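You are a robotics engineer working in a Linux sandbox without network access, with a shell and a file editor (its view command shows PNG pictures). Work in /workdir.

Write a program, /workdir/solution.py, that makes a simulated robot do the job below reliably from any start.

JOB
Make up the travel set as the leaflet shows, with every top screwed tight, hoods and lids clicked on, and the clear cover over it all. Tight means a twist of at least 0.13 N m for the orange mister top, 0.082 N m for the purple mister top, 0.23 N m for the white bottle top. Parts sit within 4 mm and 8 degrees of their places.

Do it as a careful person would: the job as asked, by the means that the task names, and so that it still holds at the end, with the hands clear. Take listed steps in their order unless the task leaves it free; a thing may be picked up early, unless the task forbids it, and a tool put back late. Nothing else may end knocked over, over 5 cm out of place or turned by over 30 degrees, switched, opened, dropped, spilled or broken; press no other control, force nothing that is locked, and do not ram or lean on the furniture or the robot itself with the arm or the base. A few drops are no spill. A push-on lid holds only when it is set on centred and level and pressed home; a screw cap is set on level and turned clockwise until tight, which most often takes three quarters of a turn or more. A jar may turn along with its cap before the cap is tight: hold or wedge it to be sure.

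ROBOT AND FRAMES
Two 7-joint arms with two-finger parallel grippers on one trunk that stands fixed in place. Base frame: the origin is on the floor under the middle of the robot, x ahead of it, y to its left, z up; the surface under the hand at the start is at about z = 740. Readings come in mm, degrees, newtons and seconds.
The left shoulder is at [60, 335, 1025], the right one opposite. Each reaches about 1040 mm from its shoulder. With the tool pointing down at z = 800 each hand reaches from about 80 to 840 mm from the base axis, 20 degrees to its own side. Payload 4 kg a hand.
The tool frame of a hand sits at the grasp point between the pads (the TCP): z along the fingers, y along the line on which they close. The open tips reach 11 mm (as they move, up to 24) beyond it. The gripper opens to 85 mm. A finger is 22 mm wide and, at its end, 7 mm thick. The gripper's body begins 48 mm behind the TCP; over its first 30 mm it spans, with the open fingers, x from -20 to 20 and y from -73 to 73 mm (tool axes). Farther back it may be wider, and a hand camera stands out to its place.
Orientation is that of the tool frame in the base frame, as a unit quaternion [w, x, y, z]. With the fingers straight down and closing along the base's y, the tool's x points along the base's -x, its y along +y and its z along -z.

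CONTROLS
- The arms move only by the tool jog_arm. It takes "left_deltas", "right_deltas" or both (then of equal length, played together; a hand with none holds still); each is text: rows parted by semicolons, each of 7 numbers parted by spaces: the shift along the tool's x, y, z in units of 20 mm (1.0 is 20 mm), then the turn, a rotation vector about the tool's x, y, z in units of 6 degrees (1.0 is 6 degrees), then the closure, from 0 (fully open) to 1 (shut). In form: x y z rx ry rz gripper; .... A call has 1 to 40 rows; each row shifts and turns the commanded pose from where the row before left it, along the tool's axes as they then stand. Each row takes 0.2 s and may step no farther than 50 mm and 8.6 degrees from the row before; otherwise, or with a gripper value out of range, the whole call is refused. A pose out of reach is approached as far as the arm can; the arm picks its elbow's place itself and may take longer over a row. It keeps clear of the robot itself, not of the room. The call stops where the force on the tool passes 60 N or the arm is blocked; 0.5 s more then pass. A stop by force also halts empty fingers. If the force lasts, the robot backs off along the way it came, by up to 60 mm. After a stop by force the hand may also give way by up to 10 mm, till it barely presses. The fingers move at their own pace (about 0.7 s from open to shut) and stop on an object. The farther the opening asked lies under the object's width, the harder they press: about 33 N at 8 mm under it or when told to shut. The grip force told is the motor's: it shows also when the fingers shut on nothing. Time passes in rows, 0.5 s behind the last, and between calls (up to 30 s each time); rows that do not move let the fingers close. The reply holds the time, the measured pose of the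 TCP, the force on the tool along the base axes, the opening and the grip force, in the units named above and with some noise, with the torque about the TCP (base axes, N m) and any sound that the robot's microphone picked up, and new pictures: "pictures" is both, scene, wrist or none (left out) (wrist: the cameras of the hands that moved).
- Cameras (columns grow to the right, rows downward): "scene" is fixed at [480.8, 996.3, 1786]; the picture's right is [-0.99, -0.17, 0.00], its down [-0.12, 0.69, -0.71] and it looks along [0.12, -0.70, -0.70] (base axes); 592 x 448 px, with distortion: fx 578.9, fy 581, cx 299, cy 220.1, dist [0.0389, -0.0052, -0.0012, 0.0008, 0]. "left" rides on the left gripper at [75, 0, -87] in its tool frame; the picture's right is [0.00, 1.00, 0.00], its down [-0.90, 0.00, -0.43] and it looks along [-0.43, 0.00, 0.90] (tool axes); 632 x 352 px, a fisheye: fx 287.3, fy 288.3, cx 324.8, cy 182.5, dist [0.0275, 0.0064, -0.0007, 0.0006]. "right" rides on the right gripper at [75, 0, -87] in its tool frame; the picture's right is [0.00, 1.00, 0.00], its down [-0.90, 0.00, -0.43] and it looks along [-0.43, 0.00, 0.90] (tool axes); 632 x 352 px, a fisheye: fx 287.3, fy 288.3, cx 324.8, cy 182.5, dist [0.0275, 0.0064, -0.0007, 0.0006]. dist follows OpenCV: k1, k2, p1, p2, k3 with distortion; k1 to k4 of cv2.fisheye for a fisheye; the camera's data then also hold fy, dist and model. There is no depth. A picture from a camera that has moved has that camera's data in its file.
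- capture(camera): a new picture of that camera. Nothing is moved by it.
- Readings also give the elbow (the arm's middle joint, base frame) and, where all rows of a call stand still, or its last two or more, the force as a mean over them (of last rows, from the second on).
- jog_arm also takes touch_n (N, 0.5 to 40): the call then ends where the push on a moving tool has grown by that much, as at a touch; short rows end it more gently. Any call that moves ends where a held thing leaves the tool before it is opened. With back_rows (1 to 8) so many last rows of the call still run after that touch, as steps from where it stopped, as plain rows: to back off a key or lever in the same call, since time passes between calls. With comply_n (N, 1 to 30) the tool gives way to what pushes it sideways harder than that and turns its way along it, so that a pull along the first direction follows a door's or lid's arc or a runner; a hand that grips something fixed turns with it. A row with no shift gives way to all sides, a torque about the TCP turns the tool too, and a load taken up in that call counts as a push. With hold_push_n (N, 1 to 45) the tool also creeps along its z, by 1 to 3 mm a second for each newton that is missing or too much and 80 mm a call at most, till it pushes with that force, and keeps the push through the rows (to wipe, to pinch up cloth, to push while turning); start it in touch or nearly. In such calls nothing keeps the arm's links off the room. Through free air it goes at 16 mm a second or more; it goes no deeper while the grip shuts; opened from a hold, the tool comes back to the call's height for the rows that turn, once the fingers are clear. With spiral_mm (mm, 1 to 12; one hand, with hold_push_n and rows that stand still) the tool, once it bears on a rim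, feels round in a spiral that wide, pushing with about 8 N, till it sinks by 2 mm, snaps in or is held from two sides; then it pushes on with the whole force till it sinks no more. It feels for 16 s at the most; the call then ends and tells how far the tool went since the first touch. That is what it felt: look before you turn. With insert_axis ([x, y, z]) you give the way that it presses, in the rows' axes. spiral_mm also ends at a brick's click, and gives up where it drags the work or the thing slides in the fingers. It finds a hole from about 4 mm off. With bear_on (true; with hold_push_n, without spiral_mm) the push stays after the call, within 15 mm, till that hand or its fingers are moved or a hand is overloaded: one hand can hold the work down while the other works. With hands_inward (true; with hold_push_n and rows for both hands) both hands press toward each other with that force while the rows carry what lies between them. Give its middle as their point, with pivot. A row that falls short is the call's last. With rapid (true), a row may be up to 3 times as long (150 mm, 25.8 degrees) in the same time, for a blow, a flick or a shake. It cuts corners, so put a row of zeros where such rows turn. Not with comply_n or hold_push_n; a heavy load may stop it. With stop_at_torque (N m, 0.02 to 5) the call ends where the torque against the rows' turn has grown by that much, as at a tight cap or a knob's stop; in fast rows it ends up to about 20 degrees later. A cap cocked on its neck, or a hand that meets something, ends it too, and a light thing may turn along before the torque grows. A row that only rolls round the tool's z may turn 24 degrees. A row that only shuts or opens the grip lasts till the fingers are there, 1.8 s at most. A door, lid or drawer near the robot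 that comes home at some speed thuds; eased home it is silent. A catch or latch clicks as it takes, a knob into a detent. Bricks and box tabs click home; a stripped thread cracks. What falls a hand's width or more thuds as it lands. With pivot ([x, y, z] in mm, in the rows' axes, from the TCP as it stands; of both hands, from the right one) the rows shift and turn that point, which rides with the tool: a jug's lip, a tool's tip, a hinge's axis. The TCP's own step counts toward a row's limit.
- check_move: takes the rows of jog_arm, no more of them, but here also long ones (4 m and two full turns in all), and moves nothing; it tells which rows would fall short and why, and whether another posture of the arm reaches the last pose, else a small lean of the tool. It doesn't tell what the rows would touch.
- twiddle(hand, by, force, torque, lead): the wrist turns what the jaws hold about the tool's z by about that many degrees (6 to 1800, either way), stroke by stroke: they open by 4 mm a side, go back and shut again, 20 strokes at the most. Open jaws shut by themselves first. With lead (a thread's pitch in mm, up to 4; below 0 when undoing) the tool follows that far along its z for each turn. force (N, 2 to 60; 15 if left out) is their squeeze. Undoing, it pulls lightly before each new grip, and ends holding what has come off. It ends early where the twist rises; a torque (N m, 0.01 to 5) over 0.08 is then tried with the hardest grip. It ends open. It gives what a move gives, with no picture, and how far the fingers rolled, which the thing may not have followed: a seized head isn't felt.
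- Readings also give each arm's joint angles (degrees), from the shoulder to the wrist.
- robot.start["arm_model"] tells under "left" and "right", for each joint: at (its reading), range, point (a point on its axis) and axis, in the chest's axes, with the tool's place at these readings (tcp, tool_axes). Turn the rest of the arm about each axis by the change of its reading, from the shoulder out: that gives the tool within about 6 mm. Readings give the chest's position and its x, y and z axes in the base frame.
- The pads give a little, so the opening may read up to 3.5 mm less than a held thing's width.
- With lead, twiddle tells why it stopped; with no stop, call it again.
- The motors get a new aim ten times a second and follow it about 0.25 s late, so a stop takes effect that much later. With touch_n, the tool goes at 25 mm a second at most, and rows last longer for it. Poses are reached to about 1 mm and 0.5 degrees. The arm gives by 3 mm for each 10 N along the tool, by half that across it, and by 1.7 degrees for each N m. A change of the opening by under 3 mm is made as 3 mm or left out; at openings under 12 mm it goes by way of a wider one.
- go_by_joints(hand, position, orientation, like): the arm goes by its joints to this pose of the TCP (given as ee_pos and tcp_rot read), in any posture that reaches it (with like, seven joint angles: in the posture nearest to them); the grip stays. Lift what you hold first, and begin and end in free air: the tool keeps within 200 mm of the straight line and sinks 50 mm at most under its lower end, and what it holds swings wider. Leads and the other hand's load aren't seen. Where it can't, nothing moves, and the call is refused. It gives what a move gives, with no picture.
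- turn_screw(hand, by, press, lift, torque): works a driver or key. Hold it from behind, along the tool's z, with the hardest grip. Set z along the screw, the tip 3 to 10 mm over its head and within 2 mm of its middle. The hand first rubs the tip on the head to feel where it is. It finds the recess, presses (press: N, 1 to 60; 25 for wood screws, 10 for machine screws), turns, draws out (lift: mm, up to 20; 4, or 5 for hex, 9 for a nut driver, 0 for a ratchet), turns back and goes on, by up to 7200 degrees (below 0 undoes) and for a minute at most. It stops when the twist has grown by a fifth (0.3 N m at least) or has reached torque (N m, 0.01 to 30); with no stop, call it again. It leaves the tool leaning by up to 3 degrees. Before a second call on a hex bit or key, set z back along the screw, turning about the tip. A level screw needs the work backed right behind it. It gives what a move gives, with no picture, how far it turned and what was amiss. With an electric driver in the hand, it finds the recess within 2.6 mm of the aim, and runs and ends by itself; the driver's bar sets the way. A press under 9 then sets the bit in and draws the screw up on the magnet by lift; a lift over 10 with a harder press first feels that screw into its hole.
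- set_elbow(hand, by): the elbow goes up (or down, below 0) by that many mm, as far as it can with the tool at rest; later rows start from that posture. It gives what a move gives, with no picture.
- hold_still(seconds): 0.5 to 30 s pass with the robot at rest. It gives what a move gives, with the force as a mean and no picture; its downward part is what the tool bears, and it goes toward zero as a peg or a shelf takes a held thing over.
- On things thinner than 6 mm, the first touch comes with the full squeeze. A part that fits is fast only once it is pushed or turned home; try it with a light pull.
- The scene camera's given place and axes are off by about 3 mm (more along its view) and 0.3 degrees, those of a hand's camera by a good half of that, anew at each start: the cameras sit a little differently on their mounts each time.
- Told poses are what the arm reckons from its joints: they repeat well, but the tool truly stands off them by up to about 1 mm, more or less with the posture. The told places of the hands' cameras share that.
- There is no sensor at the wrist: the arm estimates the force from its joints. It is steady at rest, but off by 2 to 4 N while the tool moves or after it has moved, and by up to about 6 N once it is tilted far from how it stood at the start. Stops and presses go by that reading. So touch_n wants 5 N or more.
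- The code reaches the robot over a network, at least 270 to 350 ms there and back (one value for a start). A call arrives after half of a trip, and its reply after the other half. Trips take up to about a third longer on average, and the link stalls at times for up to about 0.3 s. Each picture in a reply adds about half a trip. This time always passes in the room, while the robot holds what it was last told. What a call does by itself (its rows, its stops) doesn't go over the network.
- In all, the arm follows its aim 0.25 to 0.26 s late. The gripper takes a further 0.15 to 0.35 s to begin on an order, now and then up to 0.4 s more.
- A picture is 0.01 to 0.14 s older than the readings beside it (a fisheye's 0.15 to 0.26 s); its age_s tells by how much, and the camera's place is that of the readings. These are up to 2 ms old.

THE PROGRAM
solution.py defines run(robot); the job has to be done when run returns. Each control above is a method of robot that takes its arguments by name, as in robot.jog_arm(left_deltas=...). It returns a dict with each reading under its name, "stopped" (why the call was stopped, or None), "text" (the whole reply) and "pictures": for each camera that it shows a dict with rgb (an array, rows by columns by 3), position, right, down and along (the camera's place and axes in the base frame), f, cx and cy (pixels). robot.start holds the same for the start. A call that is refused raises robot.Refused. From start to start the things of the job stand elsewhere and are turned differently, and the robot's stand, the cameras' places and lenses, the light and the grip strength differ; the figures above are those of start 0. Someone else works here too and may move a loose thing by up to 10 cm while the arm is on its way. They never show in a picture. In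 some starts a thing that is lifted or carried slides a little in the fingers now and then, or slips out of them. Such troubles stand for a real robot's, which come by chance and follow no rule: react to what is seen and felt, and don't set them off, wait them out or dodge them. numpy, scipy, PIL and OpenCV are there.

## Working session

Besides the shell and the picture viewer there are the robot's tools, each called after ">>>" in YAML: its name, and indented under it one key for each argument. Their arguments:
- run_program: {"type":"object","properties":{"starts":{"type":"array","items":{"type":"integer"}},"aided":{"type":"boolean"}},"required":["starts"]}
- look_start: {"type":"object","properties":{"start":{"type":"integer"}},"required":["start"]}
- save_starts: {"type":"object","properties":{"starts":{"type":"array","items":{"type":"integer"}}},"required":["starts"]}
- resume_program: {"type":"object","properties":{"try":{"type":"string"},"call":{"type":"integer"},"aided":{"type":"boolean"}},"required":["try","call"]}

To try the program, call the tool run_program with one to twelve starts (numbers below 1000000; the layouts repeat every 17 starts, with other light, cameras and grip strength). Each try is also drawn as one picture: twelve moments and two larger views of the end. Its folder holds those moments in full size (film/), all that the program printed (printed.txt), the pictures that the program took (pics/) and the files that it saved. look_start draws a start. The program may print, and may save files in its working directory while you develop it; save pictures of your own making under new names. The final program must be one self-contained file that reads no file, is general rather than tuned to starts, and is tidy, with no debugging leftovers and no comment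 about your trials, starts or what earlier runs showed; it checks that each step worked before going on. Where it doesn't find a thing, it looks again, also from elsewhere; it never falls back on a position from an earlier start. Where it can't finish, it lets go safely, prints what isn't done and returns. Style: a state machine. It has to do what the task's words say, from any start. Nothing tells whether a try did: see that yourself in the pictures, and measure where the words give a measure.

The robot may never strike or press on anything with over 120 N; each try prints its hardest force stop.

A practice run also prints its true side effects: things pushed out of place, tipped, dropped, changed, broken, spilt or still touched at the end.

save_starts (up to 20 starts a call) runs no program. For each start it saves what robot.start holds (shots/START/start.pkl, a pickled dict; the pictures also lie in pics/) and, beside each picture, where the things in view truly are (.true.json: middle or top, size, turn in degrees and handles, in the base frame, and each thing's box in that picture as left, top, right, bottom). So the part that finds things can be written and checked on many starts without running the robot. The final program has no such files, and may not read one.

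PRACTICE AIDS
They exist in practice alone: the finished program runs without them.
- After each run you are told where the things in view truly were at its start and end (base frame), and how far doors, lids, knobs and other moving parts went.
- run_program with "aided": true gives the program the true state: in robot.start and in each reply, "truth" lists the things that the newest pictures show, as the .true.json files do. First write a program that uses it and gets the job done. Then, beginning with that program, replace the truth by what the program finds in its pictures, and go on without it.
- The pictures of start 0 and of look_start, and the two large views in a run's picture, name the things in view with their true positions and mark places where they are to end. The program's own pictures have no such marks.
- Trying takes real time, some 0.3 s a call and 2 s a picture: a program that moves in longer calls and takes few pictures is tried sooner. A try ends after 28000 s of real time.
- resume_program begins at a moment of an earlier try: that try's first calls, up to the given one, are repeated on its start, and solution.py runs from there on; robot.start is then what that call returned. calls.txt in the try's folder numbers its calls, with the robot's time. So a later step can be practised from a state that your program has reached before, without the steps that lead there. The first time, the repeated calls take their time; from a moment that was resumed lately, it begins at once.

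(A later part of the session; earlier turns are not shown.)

```bash
cd /workdir/dev/src; cat g_job.py
```

```text
# ----------------------------------------------------------------------------------------------- the job

# Where the cameras go to see the whole table, and how that round is varied (shift, heading) when it is made again.
SURVEY = {'right': ((560, -330), (560, -100), (730, -100), (730, -330)),
          'left': ((560, 370), (560, 120), (730, 120), (730, 370))}
SURVEY_VARIANTS = (((0, 0), 0), ((25, 60), 12), ((-25, -60), -12))
# Where a part is tried (ahead, aside) when it stays on the rim.
PROBES = [(0.0, 0.0)] + [radius * turn(360 * (i + 0.5 * ring) / count)[:2, 0]
                         for ring, (radius, count) in enumerate(((0.9, 6), (1.8, 10))) for i in range(count)]
# How often a step may go wrong, and how often it may be planned, before it is given up.
TRIES, ROUNDS = 8, 20
# Degrees by which a hand gives for each N m.
GIVE = 1.7


@dataclass
class Progress:
    """How far the step at hand has come, and what that has taken."""
    set_in: bool = False
    fast: bool = False
    turned: float = 0.0
    rounds: int = 0
    failures: int = 0


class Job:
    """The state machine. Each state is a method that returns the next one."""

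    def __init__(self, robot):
        self.robot = robot
        reading = dict(robot.start)
        self.arms = {side: Arm(robot, side, reading) for side in HANDS}
        self.table = Table()
        self.todo, self.progress, self.surveys = list(STEPS), Progress(), 0
        self.arm = self.part = self.goal = self.plan = self.load = self.target = None

    @property
    def step(self):
        return self.todo[0]

    @property
    def grasp(self):
        return GRASPS[self.step.kind]

    @property
    def carried(self):
        return self.load.at(self.arm.tcp, self.arm.axes)

    def other(self, arm):
        return self.arms['left' if arm.side == 'right' else 'right']

    def standing(self, foot, xy=None):
        """The step's part, imagined upright and in line with the case, at its well or at another place."""
        return Thing(self.step.kind, self.table.well(self.step.well) if xy is None else xy, foot, self.table.case.yaw)

    def leaving(self, thing):
        """The hand's pose in which the load is where a thing stands."""
        heading = self.plan.leave.heading
        if thing.kind in (COVER, SPATULA) and thing.upright:
            heading += wrap(thing.yaw - self.load.yaw - heading, 180)
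        return self.load.pose(thing, heading)

    def run(self):
        state = self.survey
        while state:
            try:
                state = state()
            except (Trouble, self.robot.Refused) as trouble:
                print('%s: %s' % (state.__name__, trouble))
                self.progress.failures += 1
                left = TRIES - self.progress.failures
                state = self.recover if left > 0 else self.give_up if left > -3 else None
        print('Not done: ' + ', '.join(map(str, self.todo)) if self.todo else 'The travel set is made up.')

    # Finding and taking a part.

    def survey(self):
        """Looks over the whole table."""
        shift, heading = SURVEY_VARIANTS[self.surveys % len(SURVEY_VARIANTS)]
        self.surveys += 1
        views = []
        for side, places in SURVEY.items():
            arm = self.arms[side]
            self.other(arm).park()
            camera = attitude(heading, 25) @ CAMERA
            poses = [Pose(point(np.add(xy, shift), 1040) - camera, heading, 25).within_reach(side) for xy in places]
            arm.travel(poses[0].at_height(TRAVEL_HEIGHT))
            seen = [arm.look(85, pose) for pose in poses]
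            views += arm.calibrate(seen) if arm.white is None else seen
        self.table.read(views, [step.kind for step in self.todo[self.progress.set_in:]])
        return self.review if self.progress.set_in else self.choose

    def choose(self):
        """Picks the part for the step, and the hand and hold for it. A part that has gone astray comes first."""
        step, table, tilts = self.step, self.table, self.grasp.tilts
        self.progress.rounds += 1
        if self.progress.rounds > ROUNDS:
            return self.give_up
        self.goal = self.standing(step.seat)
        parts = sorted((part for part in table.loose if part.kind is step.kind),
                       key=lambda part: (not part.doubtful, part.in_order, apart(part.xy, self.goal.xy)))
        if not parts:
            raise Trouble('no %s is to be seen' % step.kind.name)
        options = [(part, () if part.in_order else tilts) for part in parts]
        for self.part, by_way_of in options + [(part, tilts) for part in parts if part.in_order]:
            if self.part.doubtful:
                return self.inspect
            self.plan = plan_transfer(self.part, self.goal, table.things(self.part), by_way_of)
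            if self.plan:
                self.arm = self.arms[self.plan.side]
                return self.approach
        raise Trouble('no hand has room or reach for the ' + step.kind.name)

    def inspect(self):
        """Looks at a doubtful part from close by. It may turn out to stand in its place."""
        step, table, middle = self.step, self.table, self.part.middle
        self.arm = arm = min(self.arms.values(), key=lambda arm: apart(middle, SHOULDERS[arm.side]))
        self.other(arm).park()
        poses = viewpoints(arm.side, self.part, table.things())
        arm.travel(poses[0].at_height(max(TRAVEL_HEIGHT, poses[0].grip[2])))
        was_fast, self.progress.fast = self.progress.fast, False
        part, goal = table.examine([arm.look(85, pose) for pose in poses], self.part), self.standing(step.seat)
        turned = wrap(part.yaw - goal.yaw, 180) if step.kind is SPATULA else 0
        if apart(part.middle, goal.xy) > 4.5 or max(part.tilt, abs(turned)) > 10 or not -9 < part.foot - step.seat < 4.5:
            self.progress.turned = 0.0
            return self.choose
        table.loose.remove(part)
        self.note_set_in(was_fast)
        return self.done if self.progress.fast else self.fasten

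    def approach(self):
        """Goes over the part and measures its place."""
        arm, part, plan, table = self.arm, self.part, self.plan, self.table
        self.other(arm).park()
        if part.kind is COVER and plan.end is self.goal:
            # The cover hides most of the case once it is in the hand.
            arm.travel(plan.leave.at_height(TRAVEL_HEIGHT).shifted(-90 * plan.leave.ahead))
            table.refine_case(arm.look(85))
        hover = plan.take.at_height(part.highest + 22)
        sight = replace(hover, lean=float(np.clip(hover.lean, 5, 56)), roll=0.0)
        if sight.turn_to(hover).any():
            sight = sight.at_height(clear_height(sight, hover, self.grasp.wide, table.things(), margin=6))
        arm.travel(sight.at_height(max(TRAVEL_HEIGHT, sight.grip[2])))
        view = arm.look(self.grasp.wide)
        if not self.progress.failures and table.disturbed(view):
            raise Trouble('something has been moved')
        before = replace(part)
        table.locate(arm.look(sight.within_reach(arm.side)), part)
        if apart(before.xy, part.xy) > 5:
            return self.choose
        swing = wrap(azimuth(part.axis) - azimuth(before.axis)) if abs(part.tilt - 90) < 45 else part.yaw - before.yaw
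        self.plan = replace(plan, take=plan.hold.pose(part, plan.take.heading + swing, plan.take.roll))
        return self.grip

    def grip(self):
        arm, grasp, part, take = self.arm, self.grasp, self.part, self.plan.take
        part.doubtful = True
        arm.line_up(take.at_height(arm.told.grip[2] - 2), 1.2)
        if arm.move(take, pace=5, touch_n=8):
            raise Trouble('the hand touched something on its way down')
        arm.move(grasp.width - grasp.squeeze, rest=1)
        if not arm.holding or abs(arm.opening - grasp.width) > 3:
            raise Trouble('the fingers did not close on the ' + part.kind.name)
        self.load = Load.gripped(part, arm.pose)
        self.table.loose.remove(part)
        return self.deliver

    # Bringing it to its place.

    def deliver(self):
        return self.aim if self.plan.end is self.goal else self.set_down

    def carry(self, pose):
        """Lifts the load just clear of what is on the way, and brings it to a pose."""
        arm = self.arm
        arm.resync()
        start = arm.told
        height = max(start.grip[2], clear_height(start, pose, arm.opening, self.table.things(), self.load.surface))
        way = [start.toward(pose, share).at_height(height).within_reach(arm.side) for share in np.linspace(0, 1, 5)]
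        lift, out, over = (end.at_height(min(height, end.grip[2] + rise))
                           for end, rise in ((start, 30), (start, straight_rise(self.load.kind)), (pose, 30)))
        arm.move(lift, pace=10)
        arm.move(out, *way, over, pose, pace=22, swing=5)

    def put_aside(self):
        """Finds a free place for a load that may have slid in the fingers, so that it can be taken anew."""
        plan = plan_setting_down(self.plan, self.load, self.carried, self.standing(self.step.seat), self.table.things())
        self.plan = plan or self.plan
        return self.deliver

    def show(self):
        """Holds a long part that may have slid in the fingers up to the other hand's camera, which sees it from the side."""
        arm, viewer = self.arm, self.other(self.arm)
        inward = 1 if arm.side == 'right' else -1
        viewer.park()
        shown = Pose(np.array([600.0, 0.0, 980.0]), 25 * inward, arm.told.lean)
        self.carry(shown)
        sights = [Pose(shown.grip + turn(heading) @ (-85, 0, -30), heading, 70) for heading in (-55 * inward, -80 * inward)]
        away = sights[0].shifted(-150 * sights[0].ahead)
        viewer.travel(away)
        views = [viewer.look(85, pose).without([arm]) for pose in sights]
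        viewer.move(away)
        viewer.park()
        part, support = fit_swung(views, self.carried, self.plan.hold.height, shown.heading)
        if support > 0.3:
            self.load = Load.gripped(part, arm.pose)
        return self.deliver

    def set_down(self):
        """Leaves the load on the table."""
        end = self.plan.end
        pose = self.leaving(end)
        self.carry(pose.shifted(15 * UP))
        self.arm.move(pose.shifted(-8 * UP), pace=2.5, touch_n=6)
        part = settled(self.carried) if end.tilt < LYING else self.carried.resting(TABLE)
        self.let_go()
        self.table.loose.append(replace(part, doubtful=not end.upright))
        return self.choose

    def aim(self):
        """Looks at the load and at its place in one picture, from a little way back."""
        arm, step, table = self.arm, self.step, self.table
        pose = over = self.leaving(self.standing(step.rim + step.kind.tail + 6))
        if step.kind is not COVER:
            drop = over.grip[2] + 122 - step.rim
            back = min(step.kind.radius, 20) + 4 + drop * max(0.12, step.kind.radius / 115)
            pose = replace(over, lean=min(over.lean, 44)).shifted(-back * over.ahead)
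        self.carry(pose.at_height(clear_height(pose, over, arm.opening, table.things(), self.load.surface, 5)))
        view, before = arm.look(), table.well(step.well)
        if not arm.holding:
            raise Trouble('the %s has left the fingers' % step.kind.name)
        part, support = fit_part([view], self.carried, (1.5, 0.3, 0.5, 0.3, 1, 1),
                                 heading=arm.pose.heading, pivot=self.plan.hold.height)
        if support > 0.3:
            self.load = Load(part, view.tcp, view.tool)
        if step.kind is COVER:
            table.confirm_case(view)
        else:
            view = view.without([self.carried])
            table.refine_case(view)
        self.target = table.well(step.well)
        if apart(self.target, before) > 12:
            return self.aim
        for below in table.in_well(step.well)[-1:]:
            if below.kind is not MISTER:
                seen, support = fit_part([view], below, (0.5, 0.5, 0.5, 2, 2, 0), (4, 3, 2, 1.5))
                if support < 0.25:
                    raise Trouble('the %s is not in its well' % below.kind.name)
                self.target = seen.top[:2]
        return self.insert

    def insert(self):
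        """Lowers the load into its place, and feels about for it if it stays on the rim."""
        arm, step = self.arm, self.step
        arm.sounds.clear()
        above = self.leaving(self.standing(step.rim + 3, self.target))
        arm.line_up(above.at_height(arm.told.grip[2]), 1.0, self.load.foot)
        if arm.told.grip[2] > above.grip[2] + 12 and arm.move(above, pace=5, touch_n=7):
            raise Trouble('the %s touched something on its way down' % step.kind.name)
        for probe in PROBES[:7] if step.kind in (POT, LID, COVER) else PROBES:
            xy = self.target + turn(above.heading)[:2, :2] @ probe
            arm.line_up(self.leaving(self.standing(step.rim + 2.5, xy)), 0.35, self.load.foot)
            bottom = arm.told.shifted((step.seat - 3 - self.carried.foot) * UP)
            arm.move(bottom, pace=2.5, touch_n=6)
            if step.seat + 2.5 < self.carried.foot < step.rim - 3:
                arm.move(bottom.shifted(-8 * UP), pace=2.5, touch_n=9)
            if self.carried.foot < step.seat + 3:
                return self.press if step.home and not step.twist else self.release
            arm.move(arm.told.shifted(6 * UP), pace=6)
        raise Trouble('the %s does not go in' % step.kind.name)

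    def push_home(self, limit, slipped):
        """Pushes down in small steps till something clicks, the force has reached a limit, or slipped() holds."""
        arm, start = self.arm, self.arm.told
        for depth in range(3, 70, 3):
            if arm.heard_click or arm.push > limit or slipped():
                break
            arm.move(start.shifted(-depth * (UP + 0.15 * start.ahead)), rest=2)
        arm.move(start, pace=8)

    def press(self):
        self.push_home(28, lambda: self.carried.foot < self.step.home - 3)
        return self.release

    def let_go(self):
        self.arm.resync()
        self.arm.move(self.grasp.loose, rest=1)
        self.load = None
        self.arm.move(self.arm.told.shifted(30 * UP), pace=10)

    def release(self):
        self.let_go()
        self.note_set_in(self.arm.heard_click and not self.step.twist)
        return self.check if self.progress.fast else self.fasten

    def note_set_in(self, fast):
        self.part = self.standing(self.step.seat)
        self.table.placed.append((self.step.well, self.part))
        self.progress.set_in, self.progress.fast = True, fast or self.step.home is None

    # Making it fast.

    def fasten(self):
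        return self.screw if self.step.twist else self.press_with_tips

    def press_with_tips(self):
        """Presses a hood or a lid home with the tips of the shut fingers."""
        part, things = self.part, self.table.things()
        hold = Hold(25, part.kind.height + 16)
        options = [(*best_pose(side, part, hold, 0, things), side) for side in HANDS]
        _, pose, side = max(options, key=lambda option: option[0])
        if pose is None:
            raise Trouble('no hand has room or reach for the ' + part.kind.name)
        self.arm = arm = self.arms[side]
        self.other(arm).park()
        arm.travel(pose.at_height(TRAVEL_HEIGHT))
        view = arm.look(self.grasp.wide, pose.at_height(part.top[2] + 30).within_reach(side))
        seen, _ = fit_part([view], part, (3, 3, 1, 1, 1, 0), (8, 5, 3, 2))
        pose = pose.over(seen.top).shifted(4.8 * pose.ahead)
        arm.move(0)
        arm.line_up(pose.at_height(part.top[2] + 24), 0.8)
        arm.sounds.clear()
        arm.move(pose.at_height(part.top[2] + 8), pace=2.5, touch_n=6)
        self.push_home(52, lambda: arm.pose.grip[2] < part.top[2] + 6)
        arm.move(arm.told.shifted(15 * UP), self.grasp.wide)
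        self.progress.fast = arm.heard_click
        if not self.progress.fast:
            raise Trouble('the %s has not clicked on' % part.kind.name)
        return self.check

    def screw(self):
        """One hand holds the bottle and feels the twist, the other turns the top stroke by stroke."""
        step, grasp, table, top = self.step, self.grasp, self.table, self.part
        side, first, last, hold = plan_screwing(top, table.case, table.things())
        self.arm = arm = self.arms[side]
        holder = self.other(arm)
        aside = first.heading - hold.heading
        entry = first.toward(last, np.clip((aside - math.copysign(95, aside)) / (first.heading - last.heading), 0, 1))
        holder.park()
        arm.travel(entry.at_height(1000).shifted(-200 * entry.ahead))
        self.hold_bottle(holder, hold)

        arm.move(grasp.wide, entry.at_height(TRAVEL_HEIGHT).within_reach(side))
        view = arm.look(entry.at_height(top.top[2] + 22).within_reach(side))
        seen, support = fit_part([view], top, (3, 3, 1, 0.5, 0.5, 0), (8, 5, 3, 2))
        if support < 0.25:
            raise Trouble('the %s is not on its bottle' % step.kind.name)
        entry, first, last = (pose.over(seen.centre(10)) for pose in (entry, first, last))
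        arm.resync()
        if arm.move(grasp.loose, entry, pace=5, touch_n=8):
            raise Trouble('the hand touched something on its way down')
        self.progress.fast = self.turn_tight(holder, first, last)

        arm.move(entry)
        arm.rise()
        arm.move(arm.told.shifted(-150 * entry.ahead + 40 * UP))
        holder.move(45, rest=1)
        holder.park()
        if not self.progress.fast:
            raise Trouble('the %s does not get tight' % step.kind.name)
        return self.check

    def hold_bottle(self, holder, hold):
        table = self.table
        bottle = table.in_well(self.step.well)[0]
        holder.travel(hold.at_height(TRAVEL_HEIGHT).shifted(-60 * hold.ahead))
        before = bottle.xy
        table.refine_case(holder.look(85, hold.at_height(900).shifted(-40 * hold.ahead)))
        if apart(before, bottle.xy) > 10:
            raise Trouble('the case has been moved')
        hold = hold.shifted(point(bottle.xy - before, 0))
        width = GRASPS[bottle.kind].width
        holder.move(width + 9)
        holder.line_up(hold.at_height(885), 0.8)
        if holder.move(hold, pace=5, touch_n=8):
            raise Trouble('the hand touched something on its way down')
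        holder.move(width - 9, rest=1)
        if not holder.holding:
            raise Trouble('the fingers did not close on the ' + bottle.kind.name)

    def turn_tight(self, holder, first, last):
        """Makes strokes till two in a row have twisted the holding hand hard enough. Returns whether they did."""
        arm, step, grasp, progress = self.arm, self.step, self.grasp, self.progress
        at_rest, stroke, twists, tight = holder.pose.heading, first.heading - last.heading, [], 0
        while len(twists) * stroke < 800 and tight < 2:
            sunk = (step.seat - step.home) * min(1.0, progress.turned / 450) * UP
            arm.move(grasp.loose, first.shifted(-sunk))
            arm.resync(0.6)
            arm.move(first.shifted(-sunk), grasp.width - grasp.squeeze, first.shifted(-sunk - 3 * UP),
                     last.shifted(-sunk - 4 * UP), swing=6, rest=2)
            if not (arm.holding and holder.holding):
                raise Trouble('the %s or its bottle has left the fingers' % step.kind.name)
            progress.turned += stroke
            twists.append(wrap(at_rest - holder.pose.heading) / GIVE)
            twist = twists[-1] - min(0.0, np.median(twists))
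            tight = tight + 1 if twist > max(1.25 * step.twist, 0.25) and progress.turned > 300 else 0
        arm.move(last.shifted(-sunk), grasp.loose)
        return tight == 2

    # Making sure.

    def check(self):
        """Makes sure by a look from above that the part stands in its place."""
        arm, step, part = self.arm, self.step, self.part
        part.foot = step.home or step.seat
        pose = Pose(point(part.xy, max(part.top[2] + 30, 900)), bearing(arm.side, part.xy), 37)
        if step.kind is COVER:
            pose = self.plan.leave.at_height(930)
            if arm.parked:
                self.other(arm).park()
                arm.travel(pose.at_height(TRAVEL_HEIGHT))
        arm.rise(pose.grip[2])
        view = arm.look(self.grasp.wide + 10, pose.within_reach(arm.side))
        if step.kind is not COVER:
            self.table.refine_case(view)
        if stands_in_place(view, part):
            return self.done
        if step.kind is COVER:
            raise Trouble('the cover does not sit on the case')
        return self.review

    def review(self):
        """Has a closer look taken at a part that was set in, but may not have stayed there."""
        if self.step.kind is COVER:
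            return self.check
        self.table.placed.pop()
        self.table.loose.append(self.part)
        self.part.doubtful, self.progress.set_in = True, False
        return self.inspect

    def done(self):
        print('done:', self.step)
        self.part.foot = self.step.home or self.step.seat
        self.todo.pop(0)
        self.progress = Progress()
        self.table.refuted.clear()
        return self.choose if self.todo else self.finish

    # After trouble, and at the end.

    def recover(self):
        if self.load and self.arm.holding:
            return self.put_aside if self.step.kind.foot == TABLE else self.show
        self.load = None
        self.clear_hands()
        return self.survey

    def clear_hands(self):
        for arm in sorted(self.arms.values(), key=lambda arm: -arm.pose.grip[2]):
            if not arm.parked:
                arm.resync()
                arm.move(arm.opening + 7 if arm.holding else max(arm.opening, arm.width), rest=1)
                arm.park()

    def give_up(self):
        if self.load and self.arm.holding:
            self.put_aside()
            if self.plan.end is self.goal:
                self.plan = replace(self.plan, leave=self.plan.take, end=self.part)
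            self.set_down()
        return self.finish

    def finish(self):
        self.clear_hands()


def run(robot):
    Job(robot).run()
```

```bash
cd /workdir/dev; cat shim.py mk.py; cat x4.py; cat x3.py; cat lib.py rep.py
```

```text
# ======== DEV SHIM ========
import pickle, base64, zlib, time, traceback, dataclasses
np.set_printoptions(suppress=True, precision=2, linewidth=220)
KINDS = {k.name: k for k in (MISTER, GREEN, YELLOW, PINK, ORANGE_TOP, PURPLE_TOP, ORANGE_HOOD, PURPLE_HOOD, CAP, POT, LID, FUNNEL, DROPPER, SPATULA, CASE, RACK, COVER)}
LOG = []; META = {}; CALL = [0]; JOB = [None]; QUIET = [0]
def log(*a):
    LOG.append('%4d ' % CALL[0] + ' '.join(str(x) for x in a))
def T(t): return '%s(%.1f,%.1f,%.1f y%.1f %s%s)' % (t.kind.name[:9], *t.xy, t.foot, t.yaw, 'ax%.1f,%.1f' % tuple(np.degrees(t.axis[:2])) if t.tilt < 12 else 't%.0f az%.0f' % (t.tilt, azimuth(t.axis)), ' ?' * t.doubtful)
def PS(p): return '%s h%.1f l%.1f r%.1f' % (p.grip.round(1), p.heading, p.lean, p.roll)
class Spy:
    def __init__(s, r): s.r = r; s.start = r.start; s.Refused = r.Refused; s.truth = r.start.get('truth')
    def __getattr__(s, n):
        f = getattr(s.r, n)
        def g(**k):
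            CALL[0] += 1
            try: r = f(**k)
            except s.Refused as e: log('  . REFUSED', n, e); raise
            if r.get('truth'): s.truth = r['truth']
            notes = [l[:140] for l in r['text'].split('\n') if l and not l.startswith(('left_', 'right_', 'chest', 'time_s', 'left joints', 'right joints', 'truth', 'picture'))]
            h = k.get('hand') or k.get('camera') or ('left' if 'left_deltas' in k else 'right')
            ax = Rotation.from_quat(np.roll(r[h + '_tcp_rot'], -1)).as_matrix(); p = Pose.of(np.array(r[h + '_ee_pos']), ax)
            log('  .', n[:3], h[0], '%.0fs' % r['time_s'], PS(p), 'F', r[h + '_wrist_force'], 'o', r[h + '_opening'], r[h + '_grip_force'],
                'J', np.round(r[h + '_joint angles']).astype(int) if n[0] == 'g' else '', {x: k[x] for x in k if x in ('touch_n', 'spiral_mm')} or '', notes or '')
            return r
        return g
_look = Arm.look
def look(self, *a):
    v = _look(self, *a); v.call = CALL[0]
    META[CALL[0]] = (self.side, {k: x for k, x in v.picture.items() if k != 'rgb'}, v.tcp, v.tool, v.opening, self.camera_offset, self.white)
    tr = self.robot.truth
    if tr and JOB[0].todo:
        key = JOB[0].step.kind.name.split()[-1] if JOB[0].step.kind is not MISTER else 'mister bottle'
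        log('    truth', '; '.join('%s %s y%d t%d %s' % (t['name'][:13], [int(x) for x in t['centre'][:2]], t['yaw'], t['tilt'], [int(x) for x in t['foot_top_z']]) for t in tr if (key in t['name'] or t['name'] == 'travel case' or t['tilt'] > 3)))
    return v
Arm.look = look
th = lambda t: (t.kind.name, [float(x) for x in t.xy], float(t.foot), float(t.yaw), tuple(float(x) for x in t.axis), bool(t.doubtful))
ht = lambda t: Thing(KINDS[t[0]], np.array(t[1]), *t[2:])
_fp = fit_part
def best_fit(views, guesses, *a, **k):
    g = max(guesses, key=lambda g: _fp(views, g, *a, **k)[1]); return fit_part(views, g, *a, **k)
def fit_part(views, part, freedom, *a, **k):
    r, s = _fp(views, part, freedom, *a, **k); view = views[0]
    if not QUIET[0]:
        log('    fit', T(part), '->', T(r), 'top', r.top, 's%.2f' % s)
        META.setdefault('fits', []).append((view.call, part.kind.name, part.xy, part.foot, part.yaw, part.axis, freedom, a, k, (r.xy, r.foot, r.yaw, r.axis), s))
    return r, s
_best = Search.best
def best(self, chart):
    QUIET[0] = 1; r = _best(self, chart); QUIET[0] = 0; log('    search', self.kind.name, r[0] and T(r[0]), '%.3f' % r[1])
    META.setdefault('searches', []).append(([v.call for v in self.views], self.kind.name, [th(t) for t in self.things], (chart.x.mean(), chart.y.mean()), r[0] and th(r[0]), r[1], JOB[0].robot.truth)); return r
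Search.best = best
_fc = fit_case
def fit_case(views, case, *a):
    r, s = _fc(views, case, *a); log('    case', T(r), 's%.2f' % s); return r, s
_tt = Job.turn_tight
def turn_tight(self, holder, first, last):
    rest, move, tw = holder.pose.heading, self.arm.move, []
    def spy(*a, **k):
        r = move(*a, **k)
        if k.get('swing') == 6: tw.append(wrap(rest - holder.pose.heading) / GIVE)
        return r
    self.arm.move = spy
    try: return _tt(self, holder, first, last)
    finally: del self.arm.move; log('    twists', self.step.kind.name, 'stroke %.0f' % (first.heading - last.heading), np.round(tw, 2))
Job.turn_tight = turn_tight
def dump(j):
    return dict(case=th(j.table.case), rack=th(j.table.rack), loose=[th(t) for t in j.table.loose], placed=[(w, th(t)) for w, t in j.table.placed], todo=[STEPS.index(s) for s in j.todo],
                progress={k: float(v) if isinstance(v, float) else int(v) for k, v in dataclasses.asdict(j.progress).items()}, side=j.arm and j.arm.side,
                arms={s: (a.camera_offset.tolist(), a.white.tolist(), float(a.width), a.parked) for s, a in j.arms.items()})
def restore(j, d):
    j.table.case, j.table.rack = ht(d['case']), ht(d['rack']); j.table.loose = [ht(t) for t in d['loose']]; j.table.placed = [(w, ht(t)) for w, t in d['placed']]
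    j.todo = list(STEPS[-d['todo']:]) if isinstance(d['todo'], int) else [STEPS[i] for i in d['todo']]; j.surveys = 1; j.arm = j.arms.get(d['side'])
    j.progress = Progress(**d['progress']) if 'progress' in d else Progress(set_in=d['fastening'])
    if j.progress.set_in: j.part = j.table.placed[-1][1]
    for s, (o, w, width, parked) in d['arms'].items():
        a = j.arms[s]; a.camera_offset, a.white, a.width, a.parked = np.array(o), np.array(w), width, parked
class Halt(Exception): pass
def traced(name):
    f = getattr(Job, name)
    def g(self):
        if name in ('choose', 'fasten'):
            META.setdefault('states', {})[CALL[0]] = dump(self)
            if name == 'choose' and len(STEPS) - len(self.todo) >= STOP: raise Halt()
        log('==', name, self.todo and self.step)
        try: r = f(self)
        except (Trouble, self.robot.Refused) as e:
            log('!! TROUBLE', name, e)
            if ONE_TROUBLE and name not in ('approach', 'choose'): raise Halt()
            raise
        if name == 'survey': log('    world', [T(t) for t in self.table.things()], [a.camera_offset for a in self.arms.values()])
        if name in ('choose', 'put_aside') and r.__name__ in ('approach', 'deliver'):
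            p = self.plan; log('    plan', p.side, T(self.part), 'take', PS(p.take), 'leave', PS(p.leave), p.hold if name == 'choose' else '', '' if p.end is self.goal else 'VIA ' + T(p.end))
        if name == 'inspect': log('    inspected', r.__name__, T((self.table.loose if r.__name__ == 'choose' else self.table.things())[-1]))
        if name == 'check' and r.__name__ == 'review' or name in ('press_with_tips', 'put_aside', 'show'): log('!!', name, self.step, r.__name__)
        return r
    g.__name__ = name; setattr(Job, name, g)
for n in 'survey choose inspect approach grip put_aside show set_down aim insert press release fasten press_with_tips screw check review recover give_up finish'.split():
    traced(n)
def print(*a): log('PRINT', *a)
def run(robot):
    import builtins
    j = JOB[0] = Job(Spy(robot)); t0 = time.process_time()
    if STATE:
        CALL[0] = STATE[0]; restore(j, STATE[1]); real = j.survey
        def first():
            j.survey = real; return j.fasten if j.progress.set_in else j.choose
        j.survey = first
    try: j.run()
    except Halt: pass
    except Exception: log('!! CRASH', traceback.format_exc())
    open('log.txt', 'w').write('\n'.join(LOG) + '\n'); pickle.dump(META, open('meta.pkl', 'wb'))
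    builtins.print('left', len(j.todo), 'cpu %.0f' % (time.process_time() - t0), *[l[:900 if 'CRASH' in l else 110] for l in LOG if '!!' in l][:SHOW], sep=' | ')
"""python dev/mk.py [stop=N] [one=1] [from=RUN:CALL] [extra=file] | final"""
import sys, glob, pickle
a = dict(x.split('=') for x in sys.argv[1:] if '=' in x)
src = ''.join(open(f).read() for f in sorted(glob.glob('/workdir/dev/src/[a-y]_*.py')))
if 'final' not in sys.argv:
    state = None
    if 'from' in a:
        run, call = a['from'].split(':'); st = pickle.load(open(glob.glob('/workdir/runs/' + run + '*/meta.pkl')[0], 'rb'))['states']
        state = (int(call), st[int(call)])
    if 'extra' in a: src += '\n' + open('/workdir/dev/' + a['extra']).read()
    src += '\nSTOP = %s; ONE_TROUBLE = %s; STATE = %r; SHOW = %s\n' % (a.get('stop', 99), a.get('one', 0), state, a.get('show', 6)) + open('/workdir/dev/shim.py').read()
open('/workdir/solution.py', 'w').write(src); compile(src, 's', 'exec')
# experiment: side view of long parts; inspection of standing parts
def myrun(self):
    self.survey(); self.progress.failures = 1
    for i in (0, 1): 
        self.todo = list(STEPS[i:]); state = self.choose
        while state.__name__ != 'done': state = state()
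        self.progress = Progress(failures=1)
    for i in (5, 6, 17, 18):
        self.todo = [STEPS[i]]; self.progress = Progress(failures=1)
        try:
            state = self.choose
            while state.__name__ != 'deliver': state = state()
            before = self.load; self.show(); a, b = before.at(self.arm.tcp, self.arm.axes), self.carried
            log('!! SIDE', self.step.kind.name[:6], 'pitch %.1f' % (pitch_of(b.axis, self.arm.pose.heading) - pitch_of(a.axis, self.arm.pose.heading)), (turn(self.arm.pose.heading).T @ (b.centre(self.plan.hold.height) - a.centre(self.plan.hold.height))).round(1))
            META.setdefault('sides', []).append(([c for c in META if isinstance(c, int)][-2:], th(a), self.plan.hold.height, self.arm.tcp, self.arm.axes, self.arm.opening))
            state = self.deliver
            while state.__name__ not in ('done', 'screw'): state = state()
        except (Trouble, self.robot.Refused) as e:
            log('!! skip', self.step, e); self.load = None; self.clear_hands()
    for part in list(self.table.loose):
        if part.kind is COVER: continue
        self.todo = [s for s in STEPS if s.kind is part.kind][:1]; self.part = part; self.progress = Progress(failures=1)
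        try:
            self.inspect(); f = self.table.loose[-1]
            if not f.in_order or apart(f.xy, part.xy) > 4: log('!! INSP', T(part), T(f))
        except (Trouble, self.robot.Refused) as e: log('!! INSP', T(part), e)
Job.run = myrun
import random
DATA = []
def viewpoints(side, centre, things):
    heading, poses = bearing(side, centre), []
    for back, aside, lean in ((100, 0, 50), (30, 90, 30), (-25, 0, 20), (30, -90, 30)):
        camera = centre + turn(heading) @ (-back, aside, 175)
        poses.append(Pose(camera - attitude(heading, lean) @ (75, 0, -87 - GRIP_DEPTH), heading, lean).within_reach(side))
    height = max(clear_height(a, b, 85, things, margin=25) for a, b in zip(poses, poses[1:]))
    return [pose.at_height(max(height, 850)).within_reach(side) for pose in poses]
def myrun(self):
    rnd = random.Random(int(abs(self.robot.start['left_ee_pos'][0]) * 10))
    self.survey(); self.failures = 1
    order = [STEPS[i] for i in (0, 5, 7, 9, 2, 12, 14, 16, 17, 18, 6, 8, 10, 3, 15, 13, 11, 4, 1)]
    tall = [Thing(GREEN, self.table.well(w), 760) for w in range(5)]
    for step in order:
        self.todo = [step]
        try:
            state = self.choose
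            while state.__name__ not in ('aim', 'set_down'): state = state()
            arm = self.arm; arm.resync(); start = arm.told
            end = self.load.pose(self.table.well(step.well), step.rim + self.grasp.tail + 6, self.leave.heading)
            h = clear_height(start, end, arm.opening, self.table.things(), self.load.underside(self.grasp.tail)) + rnd.choice((0, 20, 50))
            share = rnd.uniform(0.1, 0.8)
            mid = start.toward(end, share).at_height(h).within_reach(arm.side)
            mid = Pose(mid.grip, mid.heading, mid.lean + rnd.choice((0, 0, -20, 20)))
            arm.move(start.at_height(start.grip[2] + 30), pace=10)
            arm.move(start.at_height(h).within_reach(arm.side), mid.within_reach(arm.side), pace=22, swing=5)
            at = self.carried.centre()
            try: arm.move(self.grasp.wide + 10, rest=6)
            except Trouble: pass
            self.load = None
            log('DROP', step, at, arm.sounds[-2:])
            centre = point(at, 765)
            arm.rise(900); v = arm.look(85, Pose(point(at, 930), bearing(arm.side, at), 37).within_reach(arm.side))
            key = {MISTER: 'mister bottle', POT: 'cream pot', LID: 'lid', CAP: 'white bottle top'}.get(step.kind, step.kind.name.split()[0])
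            key2 = step.kind.name.split()[-1]
            c = [t for t in self.robot.truth if key in t['name'] and key2 in t['name'] and apart(t['centre'], at) < 150]
            if c: centre = np.array(min(c, key=lambda t: apart(t['centre'], at))['centre'], float)
            calls = []
            for pose in viewpoints(arm.side, centre, self.table.things()):
                v = arm.look(pose); calls.append((v.call, self.robot.truth))
            META.setdefault('drops', []).append((step.kind.name, at, centre, calls, dump(self)))
            self.table.placed.append((9, Thing(POT, centre[:2], max(740, centre[2] - 10))))
        except (Trouble, self.robot.Refused) as e:
            log('!! skip', step, e); self.load = None
            try: self.clear_hands()
            except Exception as e: log('!! clear', e)
    self.table.placed = []; self.todo = list(STEPS)
    for _ in range(2):
        c0 = CALL[0]; self.table.read = lambda views, wanted: META.setdefault('surveys', []).append([v.call for v in views]); self.survey()
    META['truth'] = self.robot.truth
Job.run = myrun
import sys, glob, pickle, json
sys.path.insert(0,'/workdir/dev')
exec(''.join(open(f).read() for f in sorted(glob.glob('/workdir/dev/src/[a-y]_*.py'))))
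np.set_printoptions(suppress=True, precision=2, linewidth=200)
from cam import tile, save
from data import survey
def qmat(q): return Rotation.from_quat([q[1], q[2], q[3], q[0]]).as_matrix()
def mkview(h,p,r,offset=(0,0,0),white=None): return View(p,np.array(r[h+'_ee_pos'],float),qmat(r[h+'_tcp_rot']),r[h+'_opening'],np.array(offset,float),white)
def oldview(path,offset=(0,0,0)):
    p,r=pickle.load(open(path,'rb'))
    h=min(HANDS,key=lambda h:np.linalg.norm(p['position']-r[h+'_ee_pos']))
    return mkview(h,p,r,offset),r
def sviews(s,cal=True):
    V,T=survey(s); out=[]
    for h in ('right','left'):
        vs=[mkview(*v) for v in V if v[0]==h]; o=camera_offset(vs) if cal else np.zeros(3); w=np.median([v.table for v in vs],0)
        out+=[mkview(*v,o,w) for v in V if v[0]==h]
    return out,T
def draw(v,pts=(),box=None,k=3,gain=1.2,cols=((255,0,255),(0,255,255),(255,255,0),(0,255,0))):
    im=np.clip(v.rgb*gain,0,255).astype(np.uint8); x0,y0,x1,y1=box or (0,0,632,352)
    im=np.pad(im,((200,200),(200,200),(0,0)))[y0+200:y1+200,x0+200:x1+200]
    im=cv2.resize(im,None,fx=k,fy=k,interpolation=cv2.INTER_CUBIC)
    for P,c in zip(pts,cols):
        for u in v.project(P): cv2.circle(im,(int((u[0]-x0+.5)*k*16-8),int((u[1]-y0+.5)*k*16-8)),10,c,-1,cv2.LINE_AA,4)
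    return im
NAMES={MISTER:'mister bottle',GREEN:'green sq',YELLOW:'yellow sq',PINK:'pink sq',ORANGE_TOP:'orange mister top',PURPLE_TOP:'purple mister top',ORANGE_HOOD:'orange mister hood',PURPLE_HOOD:'purple mister hood',CAP:'white bottle top',POT:'cream pot',LID:'lid',FUNNEL:'funnel',DROPPER:'dropper',SPATULA:'spatula'}
KINDS={k.name:k for k in list(NAMES)+[CASE,RACK,COVER]}
def world(s): return [Thing(KINDS[n],np.array(xy,float),f,y) for n,xy,f,y in pickle.load(open('/workdir/dev/worlds.pkl','rb'))[s]]
_META={}
def rview(run,call):
    d=rundir(run)
    if d not in _META: _META[d]=pickle.load(open(d+'/meta.pkl','rb'))
    side,p,tcp,tool,op,off,white=_META[d][call]
    if d+'p' not in _META:
        fs=sorted((f for f in glob.glob(d+'/pics/*.png') if 'scene' not in f),key=lambda f:int(f.split('/')[-1].split('_')[0])); calls=sorted(k for k in _META[d] if isinstance(k,int)); M={}; i=0
        pos=[json.load(open(f[:-3]+'json'))['position'] if os.path.exists(f[:-3]+'json') else (0,0,0) for f in fs]
        for c in calls:
            for j in range(i,len(fs)):
                if np.linalg.norm(np.subtract(pos[j],_META[d][c][1]['position']))<0.15: M[c]=fs[j]; i=j+1; break
        _META[d+'p']=M
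    p=dict(p,rgb=cv2.imread(_META[d+'p'][call])[...,::-1].copy()); v=View(p,tcp,tool,op,off,white); v.call=call; return v
import os
def meta(run): return pickle.load(open(rundir(run)+'/meta.pkl','rb'))
def gray(m): return np.repeat((np.clip(m,0,1)*255).astype(np.uint8)[...,None],3,2)
def rundir(run):
    d='/workdir/runs/'+run.rstrip('/')
    return d if os.path.isdir(d) else glob.glob(d+'*')[0]
def rep(p,*pairs):
    p='/workdir/dev/src/'+p; s=open(p).read()
    for a,b in zip(pairs[::2],pairs[1::2]):
        assert s.count(a)==1,(p,a,s.count(a)); s=s.replace(a,b)
    open(p,'w').write(s)
def between(p,a,b,new):
    p='/workdir/dev/src/'+p; s=open(p).read(); i=s.index(a); j=s.index(b,i) if b else len(s)
    open(p,'w').write(s[:i]+new+s[j:])
```

```bash
cd /workdir/runs; ls | tail -20; for d in 040*; do echo $d; grep -h "world" $d/log.txt | head -1 | sed 's/.*\] \[array/[array/'; done; grep -n "fit\|case\|==" 040_start19*/log.txt | sed -n 1,90p | cut -c1-220
```

```text
038_start8
038_start9
039_start1
039_start15
039_start17
039_start18
039_start19
039_start20
039_start21
039_start22
039_start23
039_start24
039_start3
039_start4
040_start18
040_start19
040_start22
040_start24
040_start25
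040_start3
040_start18
[array([ 0.38, -1.23, -1.99]), array([ 0.68,  0.76, -1.84])]
040_start19
[array([ 0.48,  0.08, -2.51]), array([ 0.75,  0.73, -4.55])]
040_start22
[array([-2.13,  1.31,  2.67]), array([ 0.21, -2.  ,  3.72])]
040_start24
[array([ 0.97,  0.42, -0.11]), array([ 0.26, -1.23, -1.99])]
040_start25
[array([ 1.73,  0.94, -1.62]), array([ 0.27,  1.17, -0.96])]
040_start3
[array([-2.81, -0.54,  2.59]), array([ 0.05, -0.3 ,  1.56])]
1:   0 == survey mister bottle at well 1
5:   3     truth travel case [730, 35] y-82 t0 [740, 770]; mister bottle [611, -186] y-87 t0 [740, 830]; mister bottle [629, -254] y-85 t0 [740, 830]
7:   4     truth travel case [730, 35] y-82 t0 [740, 770]; mister bottle [611, -186] y-87 t0 [740, 830]; mister bottle [629, -254] y-85 t0 [740, 830]
9:   5     truth travel case [730, 35] y-82 t0 [740, 770]; mister bottle [611, -186] y-87 t0 [740, 830]; mister bottle [629, -254] y-85 t0 [740, 830]
11:   6     truth travel case [730, 35] y-82 t0 [740, 770]; mister bottle [611, -186] y-87 t0 [740, 830]; mister bottle [629, -254] y-85 t0 [740, 830]
16:  10     truth travel case [730, 35] y-82 t0 [740, 770]; mister bottle [611, -186] y-87 t0 [740, 830]; mister bottle [629, -254] y-85 t0 [740, 830]
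18:  11     truth travel case [730, 35] y-82 t0 [740, 770]; mister bottle [611, -186] y-87 t0 [740, 830]; mister bottle [629, -254] y-85 t0 [740, 830]
20:  12     truth travel case [730, 35] y-82 t0 [740, 770]; mister bottle [611, -186] y-87 t0 [740, 830]; mister bottle [629, -254] y-85 t0 [740, 830]
22:  13     truth travel case [730, 35] y-82 t0 [740, 770]; mister bottle [611, -186] y-87 t0 [740, 830]; mister bottle [629, -254] y-85 t0 [740, 830]
23:  13     case case(730.5,36.9,740.0 y-82.3 ax0.0,0.0) s0.70
24:  13     case case(731.4,35.1,740.0 y-262.3 ax0.0,0.0) s0.27
25:  13     world ['case(730.5,36.9,740.0 y-82.3 ax0.0,0.0)', 'rack(756.0,-263.0,740.0 y-111.0 ax0.0,0.0)', 'purple mi(789.5,-187.6,818.0 y-111.0 ax0.0,0.0)', 'orange mi(769.8,-241.0,818.0 y-111.0 ax0.0,0.0)', 'spatula(7
26:  13 == choose mister bottle at well 1
28:  13 == approach mister bottle at well 1
32:  16     truth travel case [730, 35] y-82 t0 [740, 770]; mister bottle [611, -186] y-87 t0 [740, 830]; mister bottle [629, -254] y-85 t0 [740, 830]
34:  17     truth travel case [730, 35] y-82 t0 [740, 770]; mister bottle [611, -186] y-87 t0 [740, 830]; mister bottle [629, -254] y-85 t0 [740, 830]
35:  17     fit mister bo(613.5,-185.5,740.0 y0.0 ax0.0,0.0) -> mister bo(612.5,-184.9,740.0 y0.0 ax0.0,0.0) top [ 612.5  -184.93  829.96] s0.61
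36:  17 == grip mister bottle at well 1
40:  20 == aim mister bottle at well 1
44:  23     truth travel case [730, 35] y-82 t0 [740, 770]; mister bottle [698, 172] y-59 t0 [775, 866]; mister bottle [629, -254] y-85 t0 [740, 830]
45:  23     fit mister bo(698.3,171.3,775.4 y28.9 ax0.0,0.3) -> mister bo(697.6,171.2,775.3 y28.9 ax0.6,0.3) top [698.6  171.59 865.26] s0.54
46:  23     case case(730.5,34.6,740.0 y-82.3 ax0.0,0.0) s0.97
47:  23 == insert mister bottle at well 1
53:  28 == release mister bottle at well 1
56:  30 == check mister bottle at well 1
59:  32     truth travel case [730, 35] y-82 t0 [740, 770]; mister bottle [746, 158] y-58 t0 [748, 838]; mister bottle [629, -254] y-85 t0 [740, 830]
60:  32     case case(730.9,34.6,740.0 y-82.4 ax0.0,0.0) s0.97
61:  32     fit mister bo(745.7,157.7,748.0 y-82.3 ax0.0,0.0) -> mister bo(744.5,158.2,747.9 y-82.3 ax0.7,0.2) top [745.6  158.47 837.9 ] s0.73
62:  32 == choose mister bottle at well 2
64:  32 == approach mister bottle at well 2
69:  36     truth travel case [730, 35] y-82 t0 [740, 770]; mister bottle [746, 158] y-58 t0 [748, 838]; mister bottle [629, -254] y-85 t0 [740, 830]
71:  37     truth travel case [730, 35] y-82 t0 [740, 770]; mister bottle [746, 158] y-58 t0 [748, 838]; mister bottle [629, -254] y-85 t0 [740, 830]
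72:  37     fit mister bo(630.1,-252.0,740.0 y0.0 ax0.0,0.0) -> mister bo(629.3,-252.3,740.0 y0.0 ax-0.0,0.0) top [ 629.27 -252.29  830.  ] s0.60
73:  37 == grip mister bottle at well 2
77:  40 == aim mister bottle at well 2
81:  43     truth travel case [730, 35] y-82 t0 [740, 770]; mister bottle [746, 158] y-58 t0 [748, 838]; mister bottle [713, 73] y-61 t0 [776, 867]
82:  43     fit mister bo(713.4,73.0,776.0 y23.6 ax0.2,-0.1) -> mister bo(712.2,72.9,776.0 y23.6 ax1.1,0.1) top [713.93  73.   865.98] s0.38
83:  43     case case(728.4,35.5,740.0 y-82.4 ax0.0,0.0) s0.94
84:  43 == insert mister bottle at well 2
90:  48 == release mister bottle at well 2
93:  50 == check mister bottle at well 2
96:  52     truth travel case [730, 35] y-82 t0 [740, 770]; mister bottle [746, 158] y-58 t0 [748, 838]; mister bottle [753, 98] y-62 t0 [748, 838]
97:  52     case case(728.2,35.3,740.0 y-82.4 ax0.0,0.0) s0.90
98:  52     fit mister bo(751.0,98.9,748.0 y-82.4 ax0.0,0.0) -> mister bo(748.5,99.4,748.0 y-82.4 ax1.4,-0.5) top [750.69  98.65 837.92] s0.68
99:  52 == choose orange mister top at well 1
101:  52 == approach orange mister top at well 1
105:  55     truth travel case [730, 35] y-82 t0 [740, 770]; orange mister [767, -238] y-112 t0 [750, 856]; purple mister [788, -187] y-112 t0 [750, 856]
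107:  56     truth travel case [730, 35] y-82 t0 [740, 770]; orange mister [767, -238] y-112 t0 [750, 856]; purple mister [788, -187] y-112 t0 [750, 856]
108:  56     fit orange mi(766.1,-233.4,818.0 y-111.0 ax0.0,0.0) -> orange mi(766.0,-235.7,818.0 y-111.0 ax0.0,0.0) top [ 765.96 -235.74  856.03] s0.68
109:  56 == choose orange mister top at well 1
111:  56 == approach orange mister top at well 1
115:  59     truth travel case [730, 35] y-82 t0 [740, 770]; orange mister [767, -238] y-112 t0 [750, 856]; purple mister [788, -187] y-112 t0 [750, 856]
117:  60     truth travel case [730, 35] y-82 t0 [740, 770]; orange mister [767, -238] y-112 t0 [750, 856]; purple mister [788, -187] y-112 t0 [750, 856]
118:  60     fit orange mi(765.3,-238.4,818.0 y-111.0 ax0.0,0.0) -> orange mi(765.6,-237.9,818.0 y-111.0 ax0.0,-0.0) top [ 765.64 -237.91  856.01] s0.49
119:  60 == grip orange mister top at well 1
123:  63 == show orange mister top at well 1
128:  67     truth travel case [730, 35] y-82 t0 [740, 770]; orange mister [601, 0] y-103 t1 [892, 999]; purple mister [788, -187] y-112 t0 [750, 856]
130:  68     truth travel case [730, 35] y-82 t0 [740, 770]; orange mister [601, 0] y-103 t1 [892, 999]; purple mister [788, -187] y-112 t0 [750, 856]
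133:  70     fit orange mi(601.8,0.7,960.6 y-101.9 ax0.3,0.1) -> orange mi(601.1,0.2,959.7 y-101.9 ax0.5,0.1) top [601.47   0.32 997.68] s0.58
136:  70 == aim orange mister top at well 1
140:  73     truth travel case [730, 35] y-82 t0 [740, 770]; orange mister [709, 134] y-92 t0 [844, 950]; purple mister [788, -187] y-112 t0 [750, 856]
141:  73     fit orange mi(708.7,133.8,911.1 y-91.2 ax0.1,0.0) -> orange mi(708.7,133.8,911.1 y-91.2 ax0.1,0.0) top [708.72 133.83 949.12] s0.21
142:  73     case case(728.1,34.7,740.0 y-82.4 ax0.0,0.0) s0.92
143:  73 == insert orange mister top at well 1
234: 163 == release orange mister top at well 1
237: 165 == fasten orange mister top at well 1
238: 165 == choose purple mister top at well 2
240: 165 == approach purple mister top at well 2
244: 168     truth travel case [730, 35] y-82 t0 [740, 770]; orange mister [746, 157] y-92 t0 [760, 866]; purple mister [788, -187] y-112 t0 [750, 856]
246: 169     truth travel case [730, 35] y-82 t0 [740, 770]; orange mister [746, 157] y-92 t0 [760, 866]; purple mister [788, -187] y-112 t0 [750, 856]
247: 169     fit purple mi(785.9,-184.3,818.0 y-111.0 ax0.0,0.0) -> purple mi(786.4,-185.2,818.0 y-111.0 ax0.0,0.0) top [ 786.37 -185.24  856.04] s0.68
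248: 169 == grip purple mister top at well 2
252: 172 == show purple mister top at well 2
257: 176     truth travel case [730, 35] y-82 t0 [740, 770]; orange mister [746, 157] y-92 t0 [760, 866]; purple mister [601, 0] y-97 t0 [894, 1000]
259: 177     truth travel case [730, 35] y-82 t0 [740, 770]; orange mister [746, 157] y-92 t0 [760, 866]; purple mister [601, 0] y-97 t0 [894, 1000]
262: 179     fit purple mi(601.8,0.7,961.7 y-97.3 ax2.6,1.2) -> purple mi(601.9,-1.2,962.6 y-97.3 ax0.2,0.3) top [ 602.03   -1.04 1000.57] s0.62
265: 179 == aim purple mister top at well 2
269: 182     truth travel case [730, 35] y-82 t0 [740, 770]; orange mister [746, 157] y-92 t0 [760, 866]; purple mister [714, 76] y-90 t0 [843, 949]
270: 182     fit purple mi(714.9,76.7,911.9 y-90.1 ax0.2,0.0) -> purple mi(715.0,76.7,911.9 y-90.1 ax0.2,0.0) top [715.19  76.77 949.91] s0.27
271: 182     case case(728.4,35.3,740.0 y-82.3 ax0.0,0.0) s0.95
272: 182 == insert purple mister top at well 2
381: 290 == release purple mister top at well 2
384: 292 == fasten purple mister top at well 2
385: 292 == choose dropper at well 9
387: 292 == approach dropper at well 9
391: 295     truth travel case [730, 35] y-82 t0 [740, 770]; dropper [725, -344] y-112 t0 [746, 831]
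393: 296     truth travel case [730, 35] y-82 t0 [740, 770]; dropper [725, -344] y-112 t0 [746, 831]
394: 296     fit dropper(725.7,-343.9,746.0 y-111.0 ax0.0,0.0) -> dropper(724.3,-341.1,746.0 y-111.0 ax0.0,-0.0) top [ 724.28 -341.17  831.  ] s0.63
395: 296 == grip dropper at well 9
399: 299 == show dropper at well 9
```

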